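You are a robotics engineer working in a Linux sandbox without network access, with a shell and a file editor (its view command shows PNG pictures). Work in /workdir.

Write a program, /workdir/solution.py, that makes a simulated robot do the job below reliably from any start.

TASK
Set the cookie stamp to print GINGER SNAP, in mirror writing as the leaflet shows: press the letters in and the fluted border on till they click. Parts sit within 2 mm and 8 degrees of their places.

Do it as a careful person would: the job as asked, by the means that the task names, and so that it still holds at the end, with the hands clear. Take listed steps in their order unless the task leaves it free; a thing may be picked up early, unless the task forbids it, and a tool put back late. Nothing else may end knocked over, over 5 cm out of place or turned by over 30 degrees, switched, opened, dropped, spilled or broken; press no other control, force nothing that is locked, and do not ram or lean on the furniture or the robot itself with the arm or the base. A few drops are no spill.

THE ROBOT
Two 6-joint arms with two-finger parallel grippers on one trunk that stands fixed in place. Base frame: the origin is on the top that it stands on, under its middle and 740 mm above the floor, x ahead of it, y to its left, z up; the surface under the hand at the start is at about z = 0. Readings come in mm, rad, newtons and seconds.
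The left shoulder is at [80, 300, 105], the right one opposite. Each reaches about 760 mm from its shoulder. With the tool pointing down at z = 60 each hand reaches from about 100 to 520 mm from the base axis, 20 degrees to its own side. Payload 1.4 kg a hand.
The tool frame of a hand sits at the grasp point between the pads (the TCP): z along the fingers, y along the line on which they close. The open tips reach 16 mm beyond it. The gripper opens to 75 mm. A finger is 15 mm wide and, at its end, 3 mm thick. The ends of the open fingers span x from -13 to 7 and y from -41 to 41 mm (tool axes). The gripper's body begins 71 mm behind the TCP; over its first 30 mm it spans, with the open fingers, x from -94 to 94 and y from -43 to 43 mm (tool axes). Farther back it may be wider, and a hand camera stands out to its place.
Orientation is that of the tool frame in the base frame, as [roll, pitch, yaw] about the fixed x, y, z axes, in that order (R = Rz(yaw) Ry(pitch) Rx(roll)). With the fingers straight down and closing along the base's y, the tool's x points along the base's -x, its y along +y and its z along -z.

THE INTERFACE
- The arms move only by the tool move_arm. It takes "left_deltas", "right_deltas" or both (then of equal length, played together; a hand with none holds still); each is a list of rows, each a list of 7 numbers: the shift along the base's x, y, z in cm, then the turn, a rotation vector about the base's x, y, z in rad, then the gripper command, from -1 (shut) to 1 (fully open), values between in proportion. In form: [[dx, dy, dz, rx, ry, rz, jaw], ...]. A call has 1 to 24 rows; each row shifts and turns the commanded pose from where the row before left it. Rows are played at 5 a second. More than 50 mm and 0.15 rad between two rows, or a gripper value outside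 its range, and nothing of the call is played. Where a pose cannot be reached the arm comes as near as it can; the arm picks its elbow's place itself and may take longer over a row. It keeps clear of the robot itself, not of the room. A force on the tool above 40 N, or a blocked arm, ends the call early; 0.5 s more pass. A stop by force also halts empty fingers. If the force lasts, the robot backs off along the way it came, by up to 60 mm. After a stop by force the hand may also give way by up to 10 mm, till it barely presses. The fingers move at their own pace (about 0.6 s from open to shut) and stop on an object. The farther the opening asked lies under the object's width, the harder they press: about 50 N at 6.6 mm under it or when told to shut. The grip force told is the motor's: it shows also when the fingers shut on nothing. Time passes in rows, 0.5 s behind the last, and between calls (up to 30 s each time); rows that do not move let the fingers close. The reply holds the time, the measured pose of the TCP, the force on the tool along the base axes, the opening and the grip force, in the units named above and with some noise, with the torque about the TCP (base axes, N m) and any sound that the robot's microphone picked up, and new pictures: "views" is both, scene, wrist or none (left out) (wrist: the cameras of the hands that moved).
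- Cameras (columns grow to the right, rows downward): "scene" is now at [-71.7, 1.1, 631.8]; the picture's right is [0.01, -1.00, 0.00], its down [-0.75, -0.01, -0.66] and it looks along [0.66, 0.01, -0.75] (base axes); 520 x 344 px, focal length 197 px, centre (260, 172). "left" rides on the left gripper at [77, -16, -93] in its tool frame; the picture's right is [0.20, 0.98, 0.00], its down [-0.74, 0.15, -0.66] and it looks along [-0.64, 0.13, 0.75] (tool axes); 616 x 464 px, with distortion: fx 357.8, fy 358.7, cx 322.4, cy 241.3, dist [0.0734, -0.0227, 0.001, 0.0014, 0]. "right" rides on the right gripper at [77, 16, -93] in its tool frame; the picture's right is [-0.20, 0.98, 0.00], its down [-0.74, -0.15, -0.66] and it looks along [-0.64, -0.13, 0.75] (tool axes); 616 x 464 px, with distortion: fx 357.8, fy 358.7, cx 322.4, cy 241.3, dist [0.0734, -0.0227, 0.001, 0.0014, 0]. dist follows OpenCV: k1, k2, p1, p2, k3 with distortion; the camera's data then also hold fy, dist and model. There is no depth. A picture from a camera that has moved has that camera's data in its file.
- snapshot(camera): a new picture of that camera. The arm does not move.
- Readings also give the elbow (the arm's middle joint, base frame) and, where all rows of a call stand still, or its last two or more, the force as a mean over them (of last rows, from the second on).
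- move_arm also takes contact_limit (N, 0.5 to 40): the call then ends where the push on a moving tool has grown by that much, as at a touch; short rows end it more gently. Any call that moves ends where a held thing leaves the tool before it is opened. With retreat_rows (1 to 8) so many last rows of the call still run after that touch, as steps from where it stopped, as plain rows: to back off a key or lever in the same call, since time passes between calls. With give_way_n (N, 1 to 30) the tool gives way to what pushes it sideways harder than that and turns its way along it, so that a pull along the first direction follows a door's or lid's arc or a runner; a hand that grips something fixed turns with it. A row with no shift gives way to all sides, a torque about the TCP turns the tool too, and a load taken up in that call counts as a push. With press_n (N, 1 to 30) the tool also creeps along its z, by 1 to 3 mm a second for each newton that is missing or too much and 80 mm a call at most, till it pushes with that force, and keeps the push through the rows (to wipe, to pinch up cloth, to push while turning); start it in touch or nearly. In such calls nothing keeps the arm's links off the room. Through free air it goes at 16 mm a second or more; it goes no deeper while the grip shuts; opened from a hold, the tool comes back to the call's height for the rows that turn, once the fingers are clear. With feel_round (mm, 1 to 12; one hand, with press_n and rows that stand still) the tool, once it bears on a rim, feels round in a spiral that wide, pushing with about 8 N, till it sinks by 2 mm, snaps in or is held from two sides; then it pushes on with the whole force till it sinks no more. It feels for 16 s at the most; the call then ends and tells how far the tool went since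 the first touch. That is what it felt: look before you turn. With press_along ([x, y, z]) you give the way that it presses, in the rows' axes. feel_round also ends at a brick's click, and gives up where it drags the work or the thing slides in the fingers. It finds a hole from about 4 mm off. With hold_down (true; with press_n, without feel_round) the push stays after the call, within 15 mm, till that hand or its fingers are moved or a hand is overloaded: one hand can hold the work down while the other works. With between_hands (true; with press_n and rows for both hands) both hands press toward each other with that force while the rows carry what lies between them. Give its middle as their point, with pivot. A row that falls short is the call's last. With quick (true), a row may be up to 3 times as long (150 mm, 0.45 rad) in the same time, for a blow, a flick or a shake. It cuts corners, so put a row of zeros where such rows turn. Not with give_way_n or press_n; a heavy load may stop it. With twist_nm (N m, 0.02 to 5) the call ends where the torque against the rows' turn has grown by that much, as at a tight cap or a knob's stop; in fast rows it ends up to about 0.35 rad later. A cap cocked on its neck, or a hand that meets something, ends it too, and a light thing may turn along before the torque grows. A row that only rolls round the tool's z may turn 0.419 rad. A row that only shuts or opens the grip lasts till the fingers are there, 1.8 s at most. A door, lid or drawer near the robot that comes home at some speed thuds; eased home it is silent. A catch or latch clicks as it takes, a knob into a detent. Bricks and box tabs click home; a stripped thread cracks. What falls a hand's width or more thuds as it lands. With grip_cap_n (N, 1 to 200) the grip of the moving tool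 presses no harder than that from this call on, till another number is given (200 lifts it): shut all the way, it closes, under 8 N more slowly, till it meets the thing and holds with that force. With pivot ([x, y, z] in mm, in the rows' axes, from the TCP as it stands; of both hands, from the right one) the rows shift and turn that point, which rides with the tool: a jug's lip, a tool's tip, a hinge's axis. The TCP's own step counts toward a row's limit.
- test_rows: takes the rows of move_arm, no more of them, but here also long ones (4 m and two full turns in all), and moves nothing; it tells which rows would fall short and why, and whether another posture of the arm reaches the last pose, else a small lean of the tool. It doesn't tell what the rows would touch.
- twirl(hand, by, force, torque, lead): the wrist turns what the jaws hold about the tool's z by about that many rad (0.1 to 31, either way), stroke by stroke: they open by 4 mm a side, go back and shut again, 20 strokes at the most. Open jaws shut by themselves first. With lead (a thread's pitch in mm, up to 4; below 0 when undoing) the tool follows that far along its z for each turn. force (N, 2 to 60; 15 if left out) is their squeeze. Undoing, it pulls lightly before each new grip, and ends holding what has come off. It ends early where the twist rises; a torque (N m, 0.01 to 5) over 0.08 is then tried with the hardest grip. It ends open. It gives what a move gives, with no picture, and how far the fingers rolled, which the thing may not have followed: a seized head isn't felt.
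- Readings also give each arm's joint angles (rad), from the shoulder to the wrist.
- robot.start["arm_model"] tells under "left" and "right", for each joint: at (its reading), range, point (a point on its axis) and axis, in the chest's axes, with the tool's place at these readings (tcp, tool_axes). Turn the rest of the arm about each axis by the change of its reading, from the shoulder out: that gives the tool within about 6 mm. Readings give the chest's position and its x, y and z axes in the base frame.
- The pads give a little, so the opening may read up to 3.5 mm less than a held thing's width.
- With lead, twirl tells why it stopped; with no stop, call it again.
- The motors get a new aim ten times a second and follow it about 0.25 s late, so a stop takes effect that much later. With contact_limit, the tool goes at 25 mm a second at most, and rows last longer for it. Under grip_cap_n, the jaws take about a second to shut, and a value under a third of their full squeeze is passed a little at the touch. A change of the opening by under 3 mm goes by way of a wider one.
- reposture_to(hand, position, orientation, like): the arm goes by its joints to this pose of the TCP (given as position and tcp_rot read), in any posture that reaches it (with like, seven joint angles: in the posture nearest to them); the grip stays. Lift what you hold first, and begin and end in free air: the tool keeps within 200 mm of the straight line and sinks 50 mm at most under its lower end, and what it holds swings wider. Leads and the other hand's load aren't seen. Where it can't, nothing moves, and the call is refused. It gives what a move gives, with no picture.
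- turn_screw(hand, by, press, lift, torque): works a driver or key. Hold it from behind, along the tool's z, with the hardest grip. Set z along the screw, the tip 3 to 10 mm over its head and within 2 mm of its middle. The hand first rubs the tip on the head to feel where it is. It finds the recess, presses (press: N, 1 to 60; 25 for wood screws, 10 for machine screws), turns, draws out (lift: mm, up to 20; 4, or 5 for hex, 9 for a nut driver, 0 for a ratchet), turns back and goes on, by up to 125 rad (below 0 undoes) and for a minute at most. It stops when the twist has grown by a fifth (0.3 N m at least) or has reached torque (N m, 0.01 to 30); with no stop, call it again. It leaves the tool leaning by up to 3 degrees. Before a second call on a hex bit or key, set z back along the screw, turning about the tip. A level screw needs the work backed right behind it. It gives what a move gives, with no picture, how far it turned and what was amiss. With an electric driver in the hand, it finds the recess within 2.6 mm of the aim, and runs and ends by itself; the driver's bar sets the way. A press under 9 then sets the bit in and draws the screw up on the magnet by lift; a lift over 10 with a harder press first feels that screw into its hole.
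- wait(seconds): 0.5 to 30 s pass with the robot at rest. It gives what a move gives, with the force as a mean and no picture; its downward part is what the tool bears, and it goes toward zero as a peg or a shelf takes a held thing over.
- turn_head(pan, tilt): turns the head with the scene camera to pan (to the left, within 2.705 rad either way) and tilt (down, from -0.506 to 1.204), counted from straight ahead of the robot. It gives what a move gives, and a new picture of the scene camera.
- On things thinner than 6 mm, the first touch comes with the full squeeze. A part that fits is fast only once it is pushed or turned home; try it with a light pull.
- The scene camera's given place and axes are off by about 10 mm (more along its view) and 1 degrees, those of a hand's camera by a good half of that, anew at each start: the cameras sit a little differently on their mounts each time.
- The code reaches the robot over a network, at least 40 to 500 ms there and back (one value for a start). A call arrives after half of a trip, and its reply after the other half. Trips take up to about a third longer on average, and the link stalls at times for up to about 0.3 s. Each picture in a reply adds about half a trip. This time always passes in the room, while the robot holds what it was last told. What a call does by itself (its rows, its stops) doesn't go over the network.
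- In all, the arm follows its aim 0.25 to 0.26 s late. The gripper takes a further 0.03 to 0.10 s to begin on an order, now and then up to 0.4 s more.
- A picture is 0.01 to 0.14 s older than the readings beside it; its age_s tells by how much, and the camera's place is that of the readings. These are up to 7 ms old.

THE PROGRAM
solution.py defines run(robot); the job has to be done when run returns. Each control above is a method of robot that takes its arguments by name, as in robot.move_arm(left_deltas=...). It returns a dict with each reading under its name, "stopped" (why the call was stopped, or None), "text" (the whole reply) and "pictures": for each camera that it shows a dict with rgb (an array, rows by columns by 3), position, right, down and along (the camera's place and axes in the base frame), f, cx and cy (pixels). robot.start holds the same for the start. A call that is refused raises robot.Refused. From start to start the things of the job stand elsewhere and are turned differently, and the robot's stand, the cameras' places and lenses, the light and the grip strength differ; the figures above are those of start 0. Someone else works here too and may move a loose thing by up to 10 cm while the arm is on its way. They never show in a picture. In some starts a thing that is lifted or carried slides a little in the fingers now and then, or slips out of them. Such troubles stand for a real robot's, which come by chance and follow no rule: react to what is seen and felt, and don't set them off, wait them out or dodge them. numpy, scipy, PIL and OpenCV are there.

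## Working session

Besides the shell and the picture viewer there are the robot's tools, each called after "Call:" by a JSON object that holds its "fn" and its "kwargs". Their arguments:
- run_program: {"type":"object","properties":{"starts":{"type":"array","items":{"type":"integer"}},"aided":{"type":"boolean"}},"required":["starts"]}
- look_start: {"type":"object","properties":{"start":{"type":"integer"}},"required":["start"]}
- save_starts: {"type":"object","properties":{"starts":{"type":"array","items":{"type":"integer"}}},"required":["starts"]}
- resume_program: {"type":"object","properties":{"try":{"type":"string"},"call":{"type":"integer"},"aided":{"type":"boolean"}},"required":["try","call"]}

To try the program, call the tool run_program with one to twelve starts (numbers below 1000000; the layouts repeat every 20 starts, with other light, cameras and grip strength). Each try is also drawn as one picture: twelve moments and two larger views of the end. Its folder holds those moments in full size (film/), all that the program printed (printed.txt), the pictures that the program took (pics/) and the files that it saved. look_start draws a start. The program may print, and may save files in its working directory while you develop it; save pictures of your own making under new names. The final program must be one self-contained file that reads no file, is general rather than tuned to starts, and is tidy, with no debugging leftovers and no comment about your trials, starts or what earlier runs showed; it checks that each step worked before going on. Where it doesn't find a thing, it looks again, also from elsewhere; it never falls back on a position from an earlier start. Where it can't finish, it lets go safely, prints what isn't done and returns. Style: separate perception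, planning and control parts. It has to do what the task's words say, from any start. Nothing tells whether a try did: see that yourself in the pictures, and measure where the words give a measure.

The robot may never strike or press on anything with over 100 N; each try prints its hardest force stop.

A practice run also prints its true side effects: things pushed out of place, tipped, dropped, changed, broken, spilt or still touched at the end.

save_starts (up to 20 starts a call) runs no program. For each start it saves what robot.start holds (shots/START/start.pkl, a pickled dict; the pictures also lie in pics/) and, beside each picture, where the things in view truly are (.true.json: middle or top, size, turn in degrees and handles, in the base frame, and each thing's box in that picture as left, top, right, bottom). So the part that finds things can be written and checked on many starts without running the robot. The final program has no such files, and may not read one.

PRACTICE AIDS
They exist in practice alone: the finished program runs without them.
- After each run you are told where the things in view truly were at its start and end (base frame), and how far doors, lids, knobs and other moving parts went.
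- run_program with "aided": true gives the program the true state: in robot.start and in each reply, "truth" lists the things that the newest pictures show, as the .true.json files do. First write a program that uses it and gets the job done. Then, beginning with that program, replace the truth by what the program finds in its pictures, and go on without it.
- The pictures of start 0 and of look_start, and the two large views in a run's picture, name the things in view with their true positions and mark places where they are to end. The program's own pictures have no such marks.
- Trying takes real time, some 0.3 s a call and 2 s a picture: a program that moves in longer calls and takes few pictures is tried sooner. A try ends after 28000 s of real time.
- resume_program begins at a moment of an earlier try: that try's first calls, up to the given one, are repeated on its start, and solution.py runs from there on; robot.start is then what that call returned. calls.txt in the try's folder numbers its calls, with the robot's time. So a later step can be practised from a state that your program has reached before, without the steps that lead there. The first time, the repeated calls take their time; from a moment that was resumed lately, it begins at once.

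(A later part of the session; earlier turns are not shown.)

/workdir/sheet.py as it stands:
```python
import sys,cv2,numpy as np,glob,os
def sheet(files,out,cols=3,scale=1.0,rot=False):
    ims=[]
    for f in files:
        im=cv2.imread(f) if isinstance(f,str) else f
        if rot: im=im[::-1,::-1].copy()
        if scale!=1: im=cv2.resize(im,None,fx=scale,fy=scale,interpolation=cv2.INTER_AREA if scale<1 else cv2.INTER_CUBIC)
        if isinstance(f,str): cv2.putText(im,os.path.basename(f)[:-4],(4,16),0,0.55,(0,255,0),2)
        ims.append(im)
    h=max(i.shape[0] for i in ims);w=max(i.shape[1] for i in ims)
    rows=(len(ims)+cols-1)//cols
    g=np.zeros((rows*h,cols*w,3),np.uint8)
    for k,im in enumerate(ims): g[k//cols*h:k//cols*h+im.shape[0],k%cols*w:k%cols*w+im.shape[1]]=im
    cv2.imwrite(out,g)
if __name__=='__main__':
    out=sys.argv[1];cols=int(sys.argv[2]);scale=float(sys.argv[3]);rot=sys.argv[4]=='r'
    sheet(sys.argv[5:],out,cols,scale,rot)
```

```bash
cd /workdir; ls -la . src tmp runs; cat src/a_geometry.py
```

```text
.:
total 156
drwxr-xr-x  8 agent agent  4096 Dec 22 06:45 .
drwxr-xr-x 22 root  root   4096 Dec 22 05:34 ..
-rw-r--r--  1 agent agent  2730 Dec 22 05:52 ba0.py
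-rw-r--r--  1 agent agent  3541 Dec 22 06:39 bo0.py
-rw-r--r--  1 agent agent   389 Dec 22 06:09 cal0.py
-rw-r--r--  1 agent agent  6776 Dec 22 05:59 dev_base.py
-rw-r--r--  1 agent agent   845 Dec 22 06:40 e1.py
-rw-r--r--  1 agent agent   708 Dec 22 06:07 em0.py
-rw-r--r--  1 agent agent  1824 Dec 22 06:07 em1.py
-rw-r--r--  1 agent agent  2706 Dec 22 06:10 exp_base.py
-rw-r--r--  1 agent agent  5320 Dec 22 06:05 fing.py
-rw-r--r--  1 agent agent  2402 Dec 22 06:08 gl0.py
-rw-r--r--  1 agent agent  1313 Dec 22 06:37 gl1.py
-rw-r--r--  1 agent agent  3319 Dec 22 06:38 gl2.py
-rw-r--r--  1 agent agent  3496 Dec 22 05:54 kin.py
-rw-r--r--  1 agent agent  1391 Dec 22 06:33 lay.py
-rw-r--r--  1 agent agent  1807 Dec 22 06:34 lf0.py
-rw-r--r--  1 agent agent   806 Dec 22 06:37 lib.py
-rw-r--r--  1 agent agent  1131 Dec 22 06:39 old.py
drwxr-xr-x  2 agent agent  4096 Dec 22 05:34 pics
-rw-r--r--  1 agent agent   193 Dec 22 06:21 pp.sh
drwxr-xr-x 14 agent agent  4096 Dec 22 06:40 runs
-rw-r--r--  1 agent agent   872 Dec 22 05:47 sheet.py
drwxr-xr-x 36 agent agent  4096 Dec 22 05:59 shots
-rw-r--r--  1 agent agent 10327 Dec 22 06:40 solution.py
drwxr-xr-x  2 agent agent  4096 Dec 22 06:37 src
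-rw-r--r--  1 agent agent  5344 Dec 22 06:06 st0.py
drwxr-xr-x  3 agent agent  4096 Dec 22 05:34 start0
-rw-r--r--  1 agent agent   867 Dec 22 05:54 t1.py
-rw-r--r--  1 agent agent   582 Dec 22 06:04 t2.py
drwxr-xr-x  2 agent agent  4096 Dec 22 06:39 tmp
-rw-r--r--  1 agent agent  1432 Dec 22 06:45 tr.py
-rw-r--r--  1 agent agent  2043 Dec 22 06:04 vis0.py
-rw-r--r--  1 agent agent   610 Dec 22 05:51 zoom.py

runs:
total 56
drwxr-xr-x 14 agent agent 4096 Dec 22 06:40 .
drwxr-xr-x  8 agent agent 4096 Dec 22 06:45 ..
drwxr-xr-x  3 agent agent 4096 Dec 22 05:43 002_start1
drwxr-xr-x  4 agent agent 4096 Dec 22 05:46 003_start1
drwxr-xr-x  4 agent agent 4096 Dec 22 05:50 004_start1
drwxr-xr-x  4 agent agent 4096 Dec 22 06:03 006_start1
drwxr-xr-x  4 agent agent 4096 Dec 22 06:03 006_start14
drwxr-xr-x  4 agent agent 4096 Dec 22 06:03 006_start8
drwxr-xr-x  4 agent agent 4096 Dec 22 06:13 007_start14
drwxr-xr-x  4 agent agent 4096 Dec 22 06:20 008_start14
drwxr-xr-x  4 agent agent 4096 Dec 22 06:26 009_start14
drwxr-xr-x  4 agent agent 4096 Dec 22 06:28 010_start14
drwxr-xr-x  4 agent agent 4096 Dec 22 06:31 011_start14
drwxr-xr-x  4 agent agent 4096 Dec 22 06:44 012_start14

src:
total 28
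drwxr-xr-x 2 agent agent 4096 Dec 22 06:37 .
drwxr-xr-x 8 agent agent 4096 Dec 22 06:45 ..
-rw-r--r-- 1 agent agent 3279 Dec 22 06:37 a_geometry.py
-rw-r--r-- 1 agent agent 5931 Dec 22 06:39 b_models.py
-rw-r--r-- 1 agent agent 6187 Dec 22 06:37 c_pictures.py

tmp:
total 269980
drwxr-xr-x 2 agent agent      4096 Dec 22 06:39 .
drwxr-xr-x 8 agent agent      4096 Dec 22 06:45 ..
-rw-r--r-- 1 agent agent   1899923 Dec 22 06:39 a.png
-rw-r--r-- 1 agent agent   1408524 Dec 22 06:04 b.png
-rw-r--r-- 1 agent agent    928441 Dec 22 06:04 c.png
-rw-r--r-- 1 agent agent       947 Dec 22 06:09 cal.pkl
-rw-r--r-- 1 agent agent      6023 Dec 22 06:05 fing.pkl
-rw-r--r-- 1 agent agent 211051794 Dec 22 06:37 gl1.pkl
-rw-r--r-- 1 agent agent   2073728 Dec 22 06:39 leaf.npy
-rw-r--r-- 1 agent agent  52627545 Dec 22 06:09 letobs.pkl
-rw-r--r-- 1 agent agent   1197908 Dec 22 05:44 s1.png
-rw-r--r-- 1 agent agent   2568267 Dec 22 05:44 scenes0.png
-rw-r--r-- 1 agent agent   2607442 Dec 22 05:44 scenes1.png
-rw-r--r-- 1 agent agent     52452 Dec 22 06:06 stobs.pkl
"""Sets a cookie stamp to print GINGER SNAP: presses in the ten letters, then the fluted border.

Parts: geometry, models of the things, perception, planning, control, and the job itself.
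Lengths are in mm. A pose is a 4x4 matrix; a solid is a convex set of planes (n, d), n.p + d <= 0.
"""
from collections import namedtuple
from functools import lru_cache

import cv2
import numpy as np
from scipy.optimize import least_squares
from scipy.spatial import ConvexHull
from scipy.spatial.transform import Rotation

cv2.setNumThreads(1)
inv, norm = np.linalg.inv, np.linalg.norm

# ======================================================================================
# Geometry
# ======================================================================================

X, Y, Z = np.eye(3)


def pose(place=(0, 0, 0), rotation=np.eye(3)):
    place, rotation = np.asarray(place, float), np.asarray(rotation, float)
    matrix = np.zeros(np.broadcast_shapes(place.shape[:-1], rotation.shape[:-2]) + (4, 4))
    matrix[..., :3, :3], matrix[..., :3, 3], matrix[..., 3, 3] = rotation, place, 1
    return matrix


def shift(x, y, z):
    return pose(np.stack(np.broadcast_arrays(x, y, z), -1))


def spin(axis, degrees):
    angle = np.radians(degrees)[..., None, None]
    cross = np.cross(np.eye(3), axis)
    return pose(rotation=np.eye(3) + np.sin(angle) * cross + (1 - np.cos(angle)) * cross @ cross)


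def twist(vector):
    """The pose for a shift and a rotation vector."""
    return pose(vector[:3], cv2.Rodrigues(np.array(vector[3:6], float))[0])


def untwist(matrix):
    return np.concatenate([matrix[..., :3, 3], Rotation.from_matrix(matrix[..., :3, :3]).as_rotvec()], -1)


def apply(matrix, points):
    moved = np.asarray(points, float) @ np.swapaxes(matrix[..., :3, :3], -1, -2)
    return moved + (matrix[:3, 3] if matrix.ndim == 2 else matrix[..., None, :3, 3])


def unit(vectors):
    return vectors / norm(vectors, axis=-1, keepdims=True)


def apart(a, b):
    """Distance and angle (degrees) between two poses."""
    step = untwist(inv(a) @ b)
    return norm(step[:3]), np.degrees(norm(step[3:]))


def lean(matrix):
    """Degrees between a pose's z axis and the vertical."""
    return np.degrees(np.arccos(np.clip(matrix[..., 2, 2], -1, 1)))


def heading(matrix):
    return np.degrees(np.arctan2(matrix[1, 0] - matrix[0, 1], matrix[0, 0] + matrix[1, 1]))


def levelled(matrix):
    return pose(matrix[:3, 3]) @ spin(Z, heading(matrix))


def grid(*axes):
    return np.stack(np.meshgrid(*axes, indexing='ij'), -1).reshape(-1, len(axes)).astype(float)


def box(low, high):
    return np.r_[np.c_[np.eye(3), np.negative(high)], np.c_[-np.eye(3), low]]


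def hull(points):
    return np.unique(ConvexHull(points).equations.round(5), axis=0)


def placed(solid, matrix):
    return solid @ inv(matrix)


def gap(solid, points):
    """How far points lie outside a solid, at least."""
    return (points @ solid[:, :3].T + solid[:, 3]).max(-1)


def behind(solid, points, margin):
    """Which points a solid hides from the origin."""
    slope = points @ solid[:, :3].T
    crossing = (margin - solid[:, 3]) / np.where(slope == 0, 1e-9, slope)
    return np.where(slope < 0, crossing, 0).max(-1) < np.where(slope < 0, 1, np.minimum(crossing, 1)).min(-1)
```

```bash
cd /workdir; cat src/b_models.py; cat src/c_pictures.py
```

```text
# ======================================================================================
# Models of the things
# ======================================================================================
# An edge point is a row: place, direction along the edge, direction out of the shape, and the
# mix of red, green and blue that falls on the way out (none: any change of colour counts).

RED, BLUE, BRIGHT, DARK, ANY = np.array([[.6, -1, 0], [-1, 0, 1], [.33] * 3, [-.33] * 3, [0] * 3])


def edge(start, end, outward, colour, step=2.5, trim=1.0):
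    start, end = np.asarray(start, float), np.asarray(end, float)
    length = norm(end - start)
    count = max(1, round(length / step))
    along = (end - start) / length
    places = start + np.outer(trim + (length - 2 * trim) * (np.arange(count) + .5) / count, along)
    return np.c_[places, np.tile(np.r_[along, outward, colour], (count, 1))]


class Block:
    """The twelve edges of a box, each with the two faces that meet in it."""

    def __init__(self, low, high, colour, step):
        low, high = np.array(low, float), np.array(high, float)
        self.solid, self.corners = box(low, high), grid(*zip(low, high))
        rows, faces = [], []
        for i in range(6):
            for j in range(i + 1, 6):
                if i % 3 != j % 3:
                    pair = self.solid[[i, j]]
                    ends = self.corners[np.abs(self.corners @ pair[:, :3].T + pair[:, 3]).max(1) < 1e-6]
                    rows.append(edge(*ends, pair[:, :3].sum(0), colour, step))
                    faces += [(i, j)] * len(rows[-1])
        self.points, self.faces = np.vstack(rows), np.array(faces)

    def facing(self, eye):
        return self.solid @ np.r_[eye, 1] > 0

    def edges(self, eye, creases=False):
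        """The outline as seen from the eye and, if asked, the edges within it."""
        seen = self.facing(eye)[self.faces].sum(1)
        return self.points[seen >= 1 if creases else seen == 1]


# A letter's frame: origin under its middle, x along its 16 mm side, y to the top of the glyph.
BODY_HEIGHT, LETTER_HEIGHT, STROKE = 22.2, 26.0, 1.1
BODY = Block((-8.05, -10.05, 1.6), (8.05, 10.05, BODY_HEIGHT - .2), ANY, 1.8)
LETTER_SOLID = box((-8, -10, 0), (8, 10, LETTER_HEIGHT))
STROKES = {
    'A': [[(-5.1, -7.1), (0, 7.1), (5.1, -7.1)], [(-3.3, -2.6), (3.3, -2.6)]],
    'E': [[(-5.1, 7.1), (5.1, 7.1), (5.1, -7.1), (-5.1, -7.1)], [(5.1, .3), (-2.5, .3)]],
    'G': [[(-5, 5.1), (-2.5, 7.1), (2.5, 7.1), (5.1, 4.3), (5.1, -4.3), (2.5, -7.1), (-2.5, -7.1),
           (-5.1, -4.3), (-5.1, -.6), (-.6, -.6)]],
    'I': [[(-3.5, 7.1), (3.5, 7.1)], [(0, 7.1), (0, -7.1)], [(-3.5, -7.1), (3.5, -7.1)]],
    'N': [[(5.1, -7.1), (5.1, 7.1), (-5.1, -7.1), (-5.1, 7.1)]],
    'P': [[(5.1, -7.1), (5.1, 7.1), (-2.4, 7.1), (-5.1, 5), (-5.1, 1.1), (-2.4, -1.1), (5.1, -1.1)]],
    'R': [[(5.1, -7.1), (5.1, 7.1), (-2.5, 7.1), (-5.1, 5.1), (-5.1, 1.6), (-2.5, -.4), (5.1, -.4)],
          [(0, -.4), (-5.1, -7.1)]],
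    'S': [[(-5, 5.2), (-2.6, 7.1), (2.6, 7.1), (5.1, 5.1), (5.1, 2.2), (2.6, .4), (-2.6, -.4), (-5.1, -2.2),
           (-5.1, -5.1), (-2.6, -7.1), (2.6, -7.1), (5, -5.2)]],
}
SAME_UPSIDE_DOWN = 'INS'


class Glyph:
    """The raised red sign on a letter, in mirror writing."""

    def __init__(self, lines):
        self.segments = np.array([pair for line in lines for pair in zip(line, line[1:])], float)
        rows = []
        for start, end in np.pad(self.segments, ((0, 0), (0, 0), (0, 1))):
            along = unit(end - start)
            side = np.cross(Z, along)
            for out in (side, -side):
                rows.append(edge(start + STROKE * out, end + STROKE * out, out, RED, 1.3, .2))
            for tip, out in ((start, -along), (end, along)):
                rows.append(np.r_[tip + STROKE * out, side, out, RED])
        rows = np.vstack(rows)
        self.outline = rows[self.distance(rows[:, :2] + .5 * rows[:, 6:8]) > .48]

    def distance(self, points):
        """How far points in the plane lie outside the strokes."""
        start, run = self.segments[:, 0], self.segments[:, 1] - self.segments[:, 0]
        offset = points[..., None, :] - start
        part = np.clip((offset * run).sum(-1) / (run * run).sum(-1), 0, 1)
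        return norm(offset - part[..., None] * run, axis=-1).min(-1) - STROKE

    def edges(self, eye):
        """The outline of the red as seen from the eye, and the edges of the body that it leaves free."""
        sight = eye[:2] / max(eye[2] - LETTER_HEIGHT, 1)
        red = self.outline.copy()
        red[:, 2] = np.where(red[:, 6:8] @ sight > 0, BODY_HEIGHT, LETTER_HEIGHT)
        body = BODY.edges(eye)
        rows = np.r_[red, body]
        probe = np.r_[red[:, :2] + .7 * red[:, 6:8], body[:, :2]]
        rise = np.linspace(BODY_HEIGHT, LETTER_HEIGHT, 4) - rows[:, 2:3]
        room = self.distance(probe[:, None] + rise[..., None] * sight).min(1)
        return rows[room > np.repeat([.55, .8], [len(red), len(body)])]


GLYPHS = {name: Glyph(lines) for name, lines in STROKES.items()}

# The border's frame: origin under its middle, y along its length.
BORDER_HEIGHT, BORDER_INSIDE, BORDER_OUTSIDE = 28.0, np.array([35.4, 66.4]), np.array([39.0, 70.0])
BORDER_SOLID = box((*-BORDER_OUTSIDE, 0), (*BORDER_OUTSIDE, BORDER_HEIGHT))


def border_wall(axis, sign):
    low, high = -BORDER_OUTSIDE, BORDER_OUTSIDE.copy()
    low[axis], high[axis] = sorted(sign * np.array([BORDER_INSIDE[axis], BORDER_OUTSIDE[axis]]))
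    return Block((*low, 0), (*high, BORDER_HEIGHT), RED, 2.3)


WALLS = [border_wall(axis, sign) for axis in (0, 1) for sign in (1, -1)]


def border_edges(eye):
    """The edges of the border that have no other part of it before or behind them."""
    rows = np.vstack([wall.edges(eye) for wall in WALLS])
    rays = 3 * (rows[:, :3] + rows[:, 6:9] - eye)
    return rows[~np.any([behind(placed(wall.solid, pose(-eye)), rays, 0) for wall in WALLS], 0)]


# ======================================================================================
# Perception
# ======================================================================================

Fit = namedtuple('Fit', 'pose share count')


@lru_cache
def lens_maps(fx, fy, cx, cy, distortion, shape):
    lens = np.array([[fx, 0, cx], [0, fy, cy], [0, 0, 1]])
    u, v = cv2.initUndistortRectifyMap(lens, np.array(distortion), None, lens, shape[::-1], cv2.CV_32FC1)
    return u, v, (u > 3) & (u < shape[1] - 4) & (v > 3) & (v < shape[0] - 4)


class Picture:
    """An undistorted picture with the camera's pose and the solids that stand in its view."""

    def __init__(self, data, camera=None, solids=()):
        self.focal = np.array([data['f'], data.get('fy', data['f'])])
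        self.centre = np.array([data['cx'], data['cy']])
        rgb = np.asarray(data['rgb'], np.float32)
        u, v, self.valid = lens_maps(*self.focal, *self.centre, tuple(data.get('dist', (0.,) * 5)), rgb.shape[:2])
        self.rgb = np.clip(cv2.remap(rgb, u, v, cv2.INTER_CUBIC, borderMode=cv2.BORDER_REPLICATE), 0, 255)
        if camera is None:
            axes = Rotation.from_matrix(np.transpose([data['right'], data['down'], data['along']]))
            camera = pose(data['position'], axes.as_matrix())
        self.camera, self.view, self.eye, self.solids = camera, inv(camera), camera[:3, 3], list(solids)

    def pixels(self, points):
        local = apply(self.view, points)
        return local[..., :2] / np.maximum(local[..., 2:], 1) * self.focal + self.centre

    def on_level(self, pixels, height):
        """Where the rays through pixels meet a level plane."""
        flat = (pixels - self.centre) / self.focal
        rays = np.concatenate([flat, np.ones_like(flat[..., :1])], -1) @ self.camera[:3, :3].T
        return self.eye + rays * (height - self.eye[2]) / np.minimum(rays[..., 2:], -1e-3)

    def sample(self, image, pixels):
        flat = pixels.reshape(-1, 2).astype(np.float32)
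        padded = np.resize(flat, (len(flat) // 512 + 1, 512, 2))
        values = cv2.remap(image, padded, None, cv2.INTER_LINEAR, borderMode=cv2.BORDER_REPLICATE)
        return values.reshape((-1,) + image.shape[2:])[:len(flat)].reshape(pixels.shape[:-1] + image.shape[2:])

    def sees(self, points, solids=(), margin=.8):
        """Which points lie in the picture with nothing in front of them."""
        pixels = self.pixels(points)
        inside = np.clip(pixels, 0, np.array(self.valid.shape[::-1]) - 1).astype(int)
        seen = self.valid[inside[..., 1], inside[..., 0]] & (np.abs(pixels - inside).max(-1) < 1)
        local = apply(self.view, points)
        seen &= local[..., 2] > 20
        for solid in (*self.solids, *solids):
            seen &= ~behind(solid @ self.camera, local, margin)
        return seen

    def project_edges(self, rows, matrix):
        """Pixels of edge points, and the directions across the edges and out of the shape."""
        pixels = self.pixels(apply(matrix, rows[:, :3]))
        along, out = (self.pixels(apply(matrix, rows[:, :3] + .01 * rows[:, k:k + 3])) - pixels for k in (3, 6))
        across = along[..., ::-1] * [1, -1] / (norm(along, axis=-1, keepdims=True) + 1e-12)
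        return pixels, np.where((across * out).sum(-1, keepdims=True) < 0, -across, across)

    def contrast(self, inner, outer, colours):
        """The step between two colours in the mix asked for, relative to their brightness."""
        step = inner - outer
        size = np.where(colours.any(-1), (step * colours).sum(-1), norm(step, axis=-1) * .5)
        return size / ((inner + outer).mean(-1) / 2 + 30)

    def find_edges(self, pixels, across, colours, reach):
        """For each edge point, how far off the edge lies in the picture, and its contrast."""
        steps = np.arange(-reach - 1.5, reach + 1.6, .5)
        lines = pixels[:, None] + steps[:, None] * across[:, None]
        along = across[:, None, ::-1] * [1, -1]
        profile = sum(self.sample(self.rgb, lines + k * along) for k in (-.8, 0, .8)) / 3
        fall = profile[:, :-4] - profile[:, 4:]
        fall = np.where(colours.any(-1)[:, None], (fall * colours[:, None]).sum(-1), norm(fall, axis=-1))
        steps, rows = steps[2:-2], np.arange(len(pixels))
        best = (fall * np.exp(-.5 * (steps / reach) ** 2))[:, 1:-1].argmax(1) + 1
        a, b, c = (fall[rows, best + k] for k in (-1, 0, 1))
        offset = steps[best] + .5 * np.clip(.5 * (a - c) / np.minimum(a - 2 * b + c, -1e-6), -1, 1)
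        return offset, self.contrast(profile[rows, best], profile[rows, best + 4], colours)

    def fit(self, edges, start, spread, reaches, solids=()):
        """Fits a model's edges to the picture. spread: how far (mm, degrees) it may lie from start."""
        stiffness = np.diag(1 / (np.asarray(spread, float) * np.repeat([1, np.pi / 180], 3)) ** 2)
        matrix = start
        for reach in reaches:
            rows = edges(apply(inv(matrix), self.eye))
            rows = rows[self.sees(apply(matrix, rows[:, :3]), solids)]
            if len(rows) < 8:
                return Fit(matrix, 0, 0)
            pixels, across = self.project_edges(rows, matrix)
            offset, contrast = self.find_edges(pixels, across, rows[:, 9:], reach)
            found, target = contrast > .045, pixels + across * offset[:, None]
            scale = max(.5, reach / 4)
            for _ in range(3):
                local = apply(self.view @ matrix, rows[:, :3])
                depth = np.maximum(local[:, 2:], 1)
                miss = ((target - local[:, :2] / depth * self.focal - self.centre) * across).sum(1)
                pull = across * self.focal / depth
                pull = np.c_[pull, -(pull * local[:, :2] / depth).sum(1)] @ (self.view @ matrix)[:3, :3]
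                slope = np.c_[pull, np.cross(rows[:, :3], pull)]
                weighted = slope.T * found / (scale ** 2 + miss ** 2)
                matrix = matrix @ twist(np.linalg.solve(
                    weighted @ slope + stiffness, weighted @ miss - stiffness @ untwist(inv(start) @ matrix)))
        good = found & (np.abs(miss) < .8)
        return Fit(matrix, good.mean(), good.sum())
```

```bash
cd /workdir; cat lib.py old.py lay.py kin.py; python lay.py
```

```text
import glob,pickle,json,time
exec(''.join(open(f).read() for f in sorted(glob.glob('/workdir/src/*.py'))))
np.set_printoptions(suppress=True,linewidth=200,precision=2)
from sheet import sheet
def overlay(pic,rows,M,k=4,solids=(),size=None):
    uv,n=pic.project_edges(rows,M); ok=pic.sees(apply(M,rows[:,:3]),solids); off,c=pic.find_edges(uv,n,rows[:,9:],2)
    cx,cy=np.clip(uv[ok].mean(0) if ok.any() else uv.mean(0),0,[615,463]); h=(size or 300)/k/2
    A=np.array([[k,0,-k*(cx-h)],[0,k,-k*(cy-h)]]); im=cv2.warpAffine(pic.rgb.astype(np.uint8)[:,:,::-1].copy(),A,(int(2*h*k),)*2,flags=cv2.INTER_CUBIC)
    for p,o,f,cc in zip(uv,ok,off,c):
        if o: cv2.circle(im,tuple(int(x) for x in np.round(A@np.r_[p,1])),1,(0,255,0) if abs(f)<.8 and cc>.045 else (255,80,0),-1)
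    return im[::-1,::-1].copy()
from lib import *
import vis0
V,FX=pickle.load(open('tmp/fing.pkl','rb')); CAL=pickle.load(open('tmp/cal.pkl','rb'))
K={k:vis0.Geo(pickle.load(open(f'shots/{k[0]}/start.pkl','rb')),k[1]) for k in CAL}
def fingers(w):
    return [hull((np.array(idx)+[0,w/2,0])*[1,side,1]) for side in (1,-1) for idx in ([V[0],V[1],V[3],V[4],V[5],[6,0,-22]],[V[1],V[2],V[5],[6,0,-14],[-75,3,-64],[9,3,-66],[9,34,-66]])]+[box((-94,-45,-140),(10,45,-62))]
def oldpics(runs=((1,'004_start1'),(1,'006_start1'),(8,'006_start8'),(14,'006_start14'),(14,'007_start14'),(14,'008_start14'),(14,'010_start14')),want=lambda tag:True):
    for s,d in runs:
        for h,tag,o in pickle.load(open(f'runs/{d}/log.pkl','rb')):
            if h not in o.get('pictures',{}) or not want(tag): continue
            k=K[s,h]; y=CAL[s,h]; q=k.iks(o[h+'_position'],vis0.rpy(o[h+'_tcp_rot']))[0][0]; p,R=k.fk(q+y[:6]); tool=twist(y[6:])@pose(p,R)
            P=Picture(o['pictures'][h],tool@pose(vis0.camP(h),vis0.camR(h))@twist(FX[s,h]),[placed(x,tool) for x in fingers(o[h+'_grip_width'])]); P.tool=tool; P.truth=o['truth']; P.tag=tag; P.key=(s,h,d)
            yield P
import json,glob,numpy as np
def layout(s):
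    T={}
    for k in [s]+[s+20,s+40]:
        for f in glob.glob(f'shots/{k}/pics/*.true.json'):
            for t in json.load(open(f))['things']:
                T.setdefault((t['name'],round(t['centre'][0]/6),round(t['centre'][1]/6)),t)
    out=[]
    for t in T.values():
        if not any(u['name']==t['name'] and np.hypot(u['centre'][0]-t['centre'][0],u['centre'][1]-t['centre'][1])<10 for u in out): out.append(t)
    return out
if __name__=='__main__':
  for s in range(20):
    L=layout(s); g=lambda n:[t for t in L if n in t['name']][0]
    let=[t for t in L if t['name'].startswith('letter') and 'block' in t['name']]; P=np.array([t['centre'][:2] for t in let])
    D=np.linalg.norm(P[:,None]-P[None],axis=2)+999*np.eye(len(P))
    def bd(t,h):
        a=np.radians(t['yaw']); q=np.abs((P-t['centre'][:2])@np.array([[np.cos(a),-np.sin(a)],[np.sin(a),np.cos(a)]]))-h; return int(np.where(q.max(1)<0,q.max(1),np.linalg.norm(np.maximum(q,0),axis=1)).min())
    f=lambda t:'%d,%d,%d'%(t['centre'][0],t['centre'][1],t['yaw'])
    r=np.hypot(P[:,0]-60,np.abs(P[:,1])-300)
    print(s,len(let),'st',f(g('stamp block')),'bo',f(g('fluted')),'lf',f(g('leaflet')),'| gaps let',int(D.min()),'bo',bd(g('fluted'),[70,39]),'st',bd(g('stamp block'),[80,50]),'lf',bd(g('leaflet'),[210,96]),'r',int(r.min()),int(r.max()),'x',P[:,0].min(),P[:,0].max())
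import numpy as np
from scipy.spatial.transform import Rotation as Rot
def rpy(a): return Rot.from_euler('xyz', a).as_matrix()
def rotv(w):
    w=np.asarray(w,float); t=np.sqrt(w@w)
    K=np.array([[0,-w[2],w[1]],[w[2],0,-w[0]],[-w[1],w[0],0]])
    if t<1e-9: return np.eye(3)+K
    return np.eye(3)+np.sin(t)/t*K+(1-np.cos(t))/t**2*K@K
def logR(R): return Rot.from_matrix(R).as_rotvec()
def Rz(d): return rotv([0,0,np.radians(d)])
def Ry(d): return rotv([0,np.radians(d),0])
def Rx(d): return rotv([np.radians(d),0,0])
DOWN = np.diag([-1., 1, -1])
J=[0,1,3,4,5,6]
class Kin:
    def __init__(s,start,h):
        m=start['arm_model'][h]; c=np.array(start['chest position'])
        s.at=np.array(m['at'])[J]; s.rng=np.array(m['range'])[J]
        s.pt=np.array(m['point'])[J]+c; s.ax=np.array(m['axis'])[J]; s.ax/=np.linalg.norm(s.ax,axis=1)[:,None]
        s.tcp=np.array(m['tcp'])+c; u,_,v=np.linalg.svd(np.array(m['tool_axes']).T); s.R0=u@v
    def fk(s,q,jac=False):
        R=np.eye(3);t=np.zeros(3);P=[];A=[]
        for i in range(6):
            P.append(R@s.pt[i]+t);A.append(R@s.ax[i])
            Ri=rotv(s.ax[i]*(q[i]-s.at[i])); t=t+R@(s.pt[i]-Ri@s.pt[i]); R=R@Ri
        p=R@s.tcp+t
        if not jac: return p,R@s.R0
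        P=np.array(P);A=np.array(A)
        return p,R@s.R0,np.vstack([np.cross(A,p-P).T,A.T]),P
    def ik(s,p,R,q0=None):
        q=np.array(s.at if q0 is None else q0,float)
        for _ in range(40):
            pc,Rc,Jm,_P=s.fk(q,True)
            e=np.r_[p-pc,200*logR(R@Rc.T)]; Jm[3:]*=200
            if np.abs(e).max()<.01: break
            d=np.linalg.solve(Jm.T@Jm+25*np.eye(6),Jm.T@e); q+=d*min(1,.4/np.abs(d).max())
        margin=np.minimum(q-s.rng[:,0],s.rng[:,1]-q)
        return q,(margin.min() if np.abs(e).max()<.5 else -9)

class Geo(Kin):
    """closed-form inverse kinematics"""
    def __init__(s,start,h):
        super().__init__(start,h)
        A,P=s.ax,s.pt
        t=np.linalg.lstsq(np.c_[A[4],-A[5]],P[5]-P[4],rcond=None)[0]; W=P[4]+t[0]*A[4]
        s.wrist=s.R0.T@(W-s.tcp); s.base=P[0][:2]; s.z0=P[1][2]
        n=A[1]; flat=lambda v:v-(v@n)*n
        s.r0=np.linalg.norm(flat(P[1]-P[0])[:2]); s.L=[np.linalg.norm(flat(b-a)) for a,b in ((P[1],P[2]),(P[2],P[3]),(P[3],W))]
        g=s.angles(s.tcp[None],s.R0[None])[0]
        p,R=zip(*[s.fk(s.at+.01*np.eye(6)[i]) for i in range(6)])
        s.sign=np.sign(np.diag(s.angles(np.array(p),np.array(R))-g)); s.zero=s.at-s.sign*g
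    def angles(s,p,R):
        W=p+R@s.wrist; d=W[:,:2]-s.base; az=np.arctan2(d[:,1],d[:,0]); r=np.hypot(*d.T)-s.r0
        c,sn=np.cos(az),np.sin(az); z=R[:,:,2]; x=R[:,:,0]
        zr,zn=z[:,0]*c+z[:,1]*sn,-z[:,0]*sn+z[:,1]*c
        pitch=np.arctan2(zr,-z[:,2]); side=np.arcsin(np.clip(zn,-1,1))
        a=np.c_[np.cos(pitch)*c,np.cos(pitch)*sn,np.sin(pitch)]
        roll=np.arctan2(np.einsum('ij,ij->i',np.cross(-a,x),z),np.einsum('ij,ij->i',-a,x))
        u=r-s.L[2]*np.sin(pitch); v=W[:,2]-s.z0+s.L[2]*np.cos(pitch); D=np.hypot(u,v)
        with np.errstate(invalid='ignore'):
            bend=np.arccos((D*D-s.L[0]**2-s.L[1]**2)/(2*s.L[0]*s.L[1]))
        up=np.arctan2(v,u)+np.arctan2(s.L[1]*np.sin(bend),s.L[0]+s.L[1]*np.cos(bend))
        return np.c_[az,up,bend,pitch-(up-bend),side,roll]
    def iks(s,p,R):
        q=s.zero+s.sign*s.angles(np.asarray(p,float).reshape(-1,3),np.asarray(R).reshape(-1,3,3))
        m=np.minimum(q-s.rng[:,0],s.rng[:,1]-q); m[:,2]=np.minimum(m[:,2],q[:,2]-.35)
        return q,np.nan_to_num(m.min(1),nan=-9)
0 10 st 395,90,-90 bo 400,-175,-77 lf 658,173,-89 | gaps let 48 bo 26 st 42 lf 19 r 193 539 x 217.0 539.0
1 10 st 345,40,-90 bo 398,-264,-87 lf 603,54,-90 | gaps let 39 bo 34 st 42 lf 41 r 208 499 x 170.0 466.0
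2 10 st 345,90,-90 bo 380,-200,-86 lf 587,110,-91 | gaps let 67 bo 85 st 35 lf 56 r 135 460 x 118.0 433.0
3 10 st 425,51,-91 bo 401,-241,-82 lf 654,165,-94 | gaps let 55 bo 26 st 71 lf 62 r 193 508 x 216.0 543.0
4 10 st 395,90,-90 bo 462,-214,82 lf 657,75,-89 | gaps let 67 bo 43 st 72 lf 49 r 216 493 x 111.0 546.0
5 9 st 345,-110,-90 bo 337,-411,83 lf 596,-130,-90 | gaps let 97 bo 85 st 36 lf 43 r 164 456 x 156.0 489.0
6 10 st 395,90,-90 bo 421,-207,-88 lf 656,81,-90 | gaps let 56 bo 44 st 37 lf 29 r 184 499 x 176.0 559.0
7 9 st 345,40,-90 bo 363,-254,9 lf 607,20,-89 | gaps let 45 bo 72 st 37 lf 36 r 198 482 x 207.0 474.0
8 9 st 371,-1,-87 bo 319,-290,99 lf 619,18,-91 | gaps let 46 bo 118 st 34 lf 40 r 103 481 x 163.0 485.0
9 9 st 345,-10,-90 bo 367,-306,-87 lf 619,-25,-89 | gaps let 45 bo 77 st 57 lf 34 r 145 486 x 95.0 487.0
10 10 st 345,90,-90 bo 380,-200,-86 lf 610,87,-89 | gaps let 50 bo 29 st 55 lf 35 r 198 502 x 138.0 480.0
11 9 st 345,-110,-90 bo 376,-455,-177 lf 611,-113,-89 | gaps let 45 bo 93 st 69 lf 40 r 159 494 x 122.0 474.0
12 9 st 376,-94,-90 bo 393,-453,-92 lf 621,-114,-90 | gaps let 48 bo 159 st 37 lf 29 r 119 509 x 170.0 495.0
13 9 st 345,140,-90 bo 315,-189,-103 lf 592,140,-87 | gaps let 55 bo 76 st 42 lf 42 r 179 447 x 184.0 453.0
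14 10 st 345,-10,-90 bo 370,-286,-83 lf 593,-62,-91 | gaps let 85 bo 25 st 44 lf 32 r 136 490 x 196.0 509.0
15 10 st 395,40,-90 bo 442,-254,-85 lf 664,28,-90 | gaps let 57 bo 28 st 51 lf 13 r 266 523 x 322.0 555.0
16 9 st 395,-160,-90 bo 432,-472,-90 lf 656,-239,-94 | gaps let 67 bo 158 st 101 lf 199 r 169 490 x 161.0 534.0
17 10 st 395,40,-90 bo 435,-255,-87 lf 653,-10,-94 | gaps let 57 bo 65 st 30 lf 54 r 134 511 x 105.0 506.0
18 9 st 395,-60,-90 bo 425,-382,-111 lf 662,-63,-88 | gaps let 65 bo 124 st 31 lf 55 r 176 512 x 236.0 539.0
19 9 st 345,140,-90 bo 385,-168,-91 lf 605,29,-91 | gaps let 49 bo 32 st 35 lf 82 r 157 534 x 188.0 588.0
```

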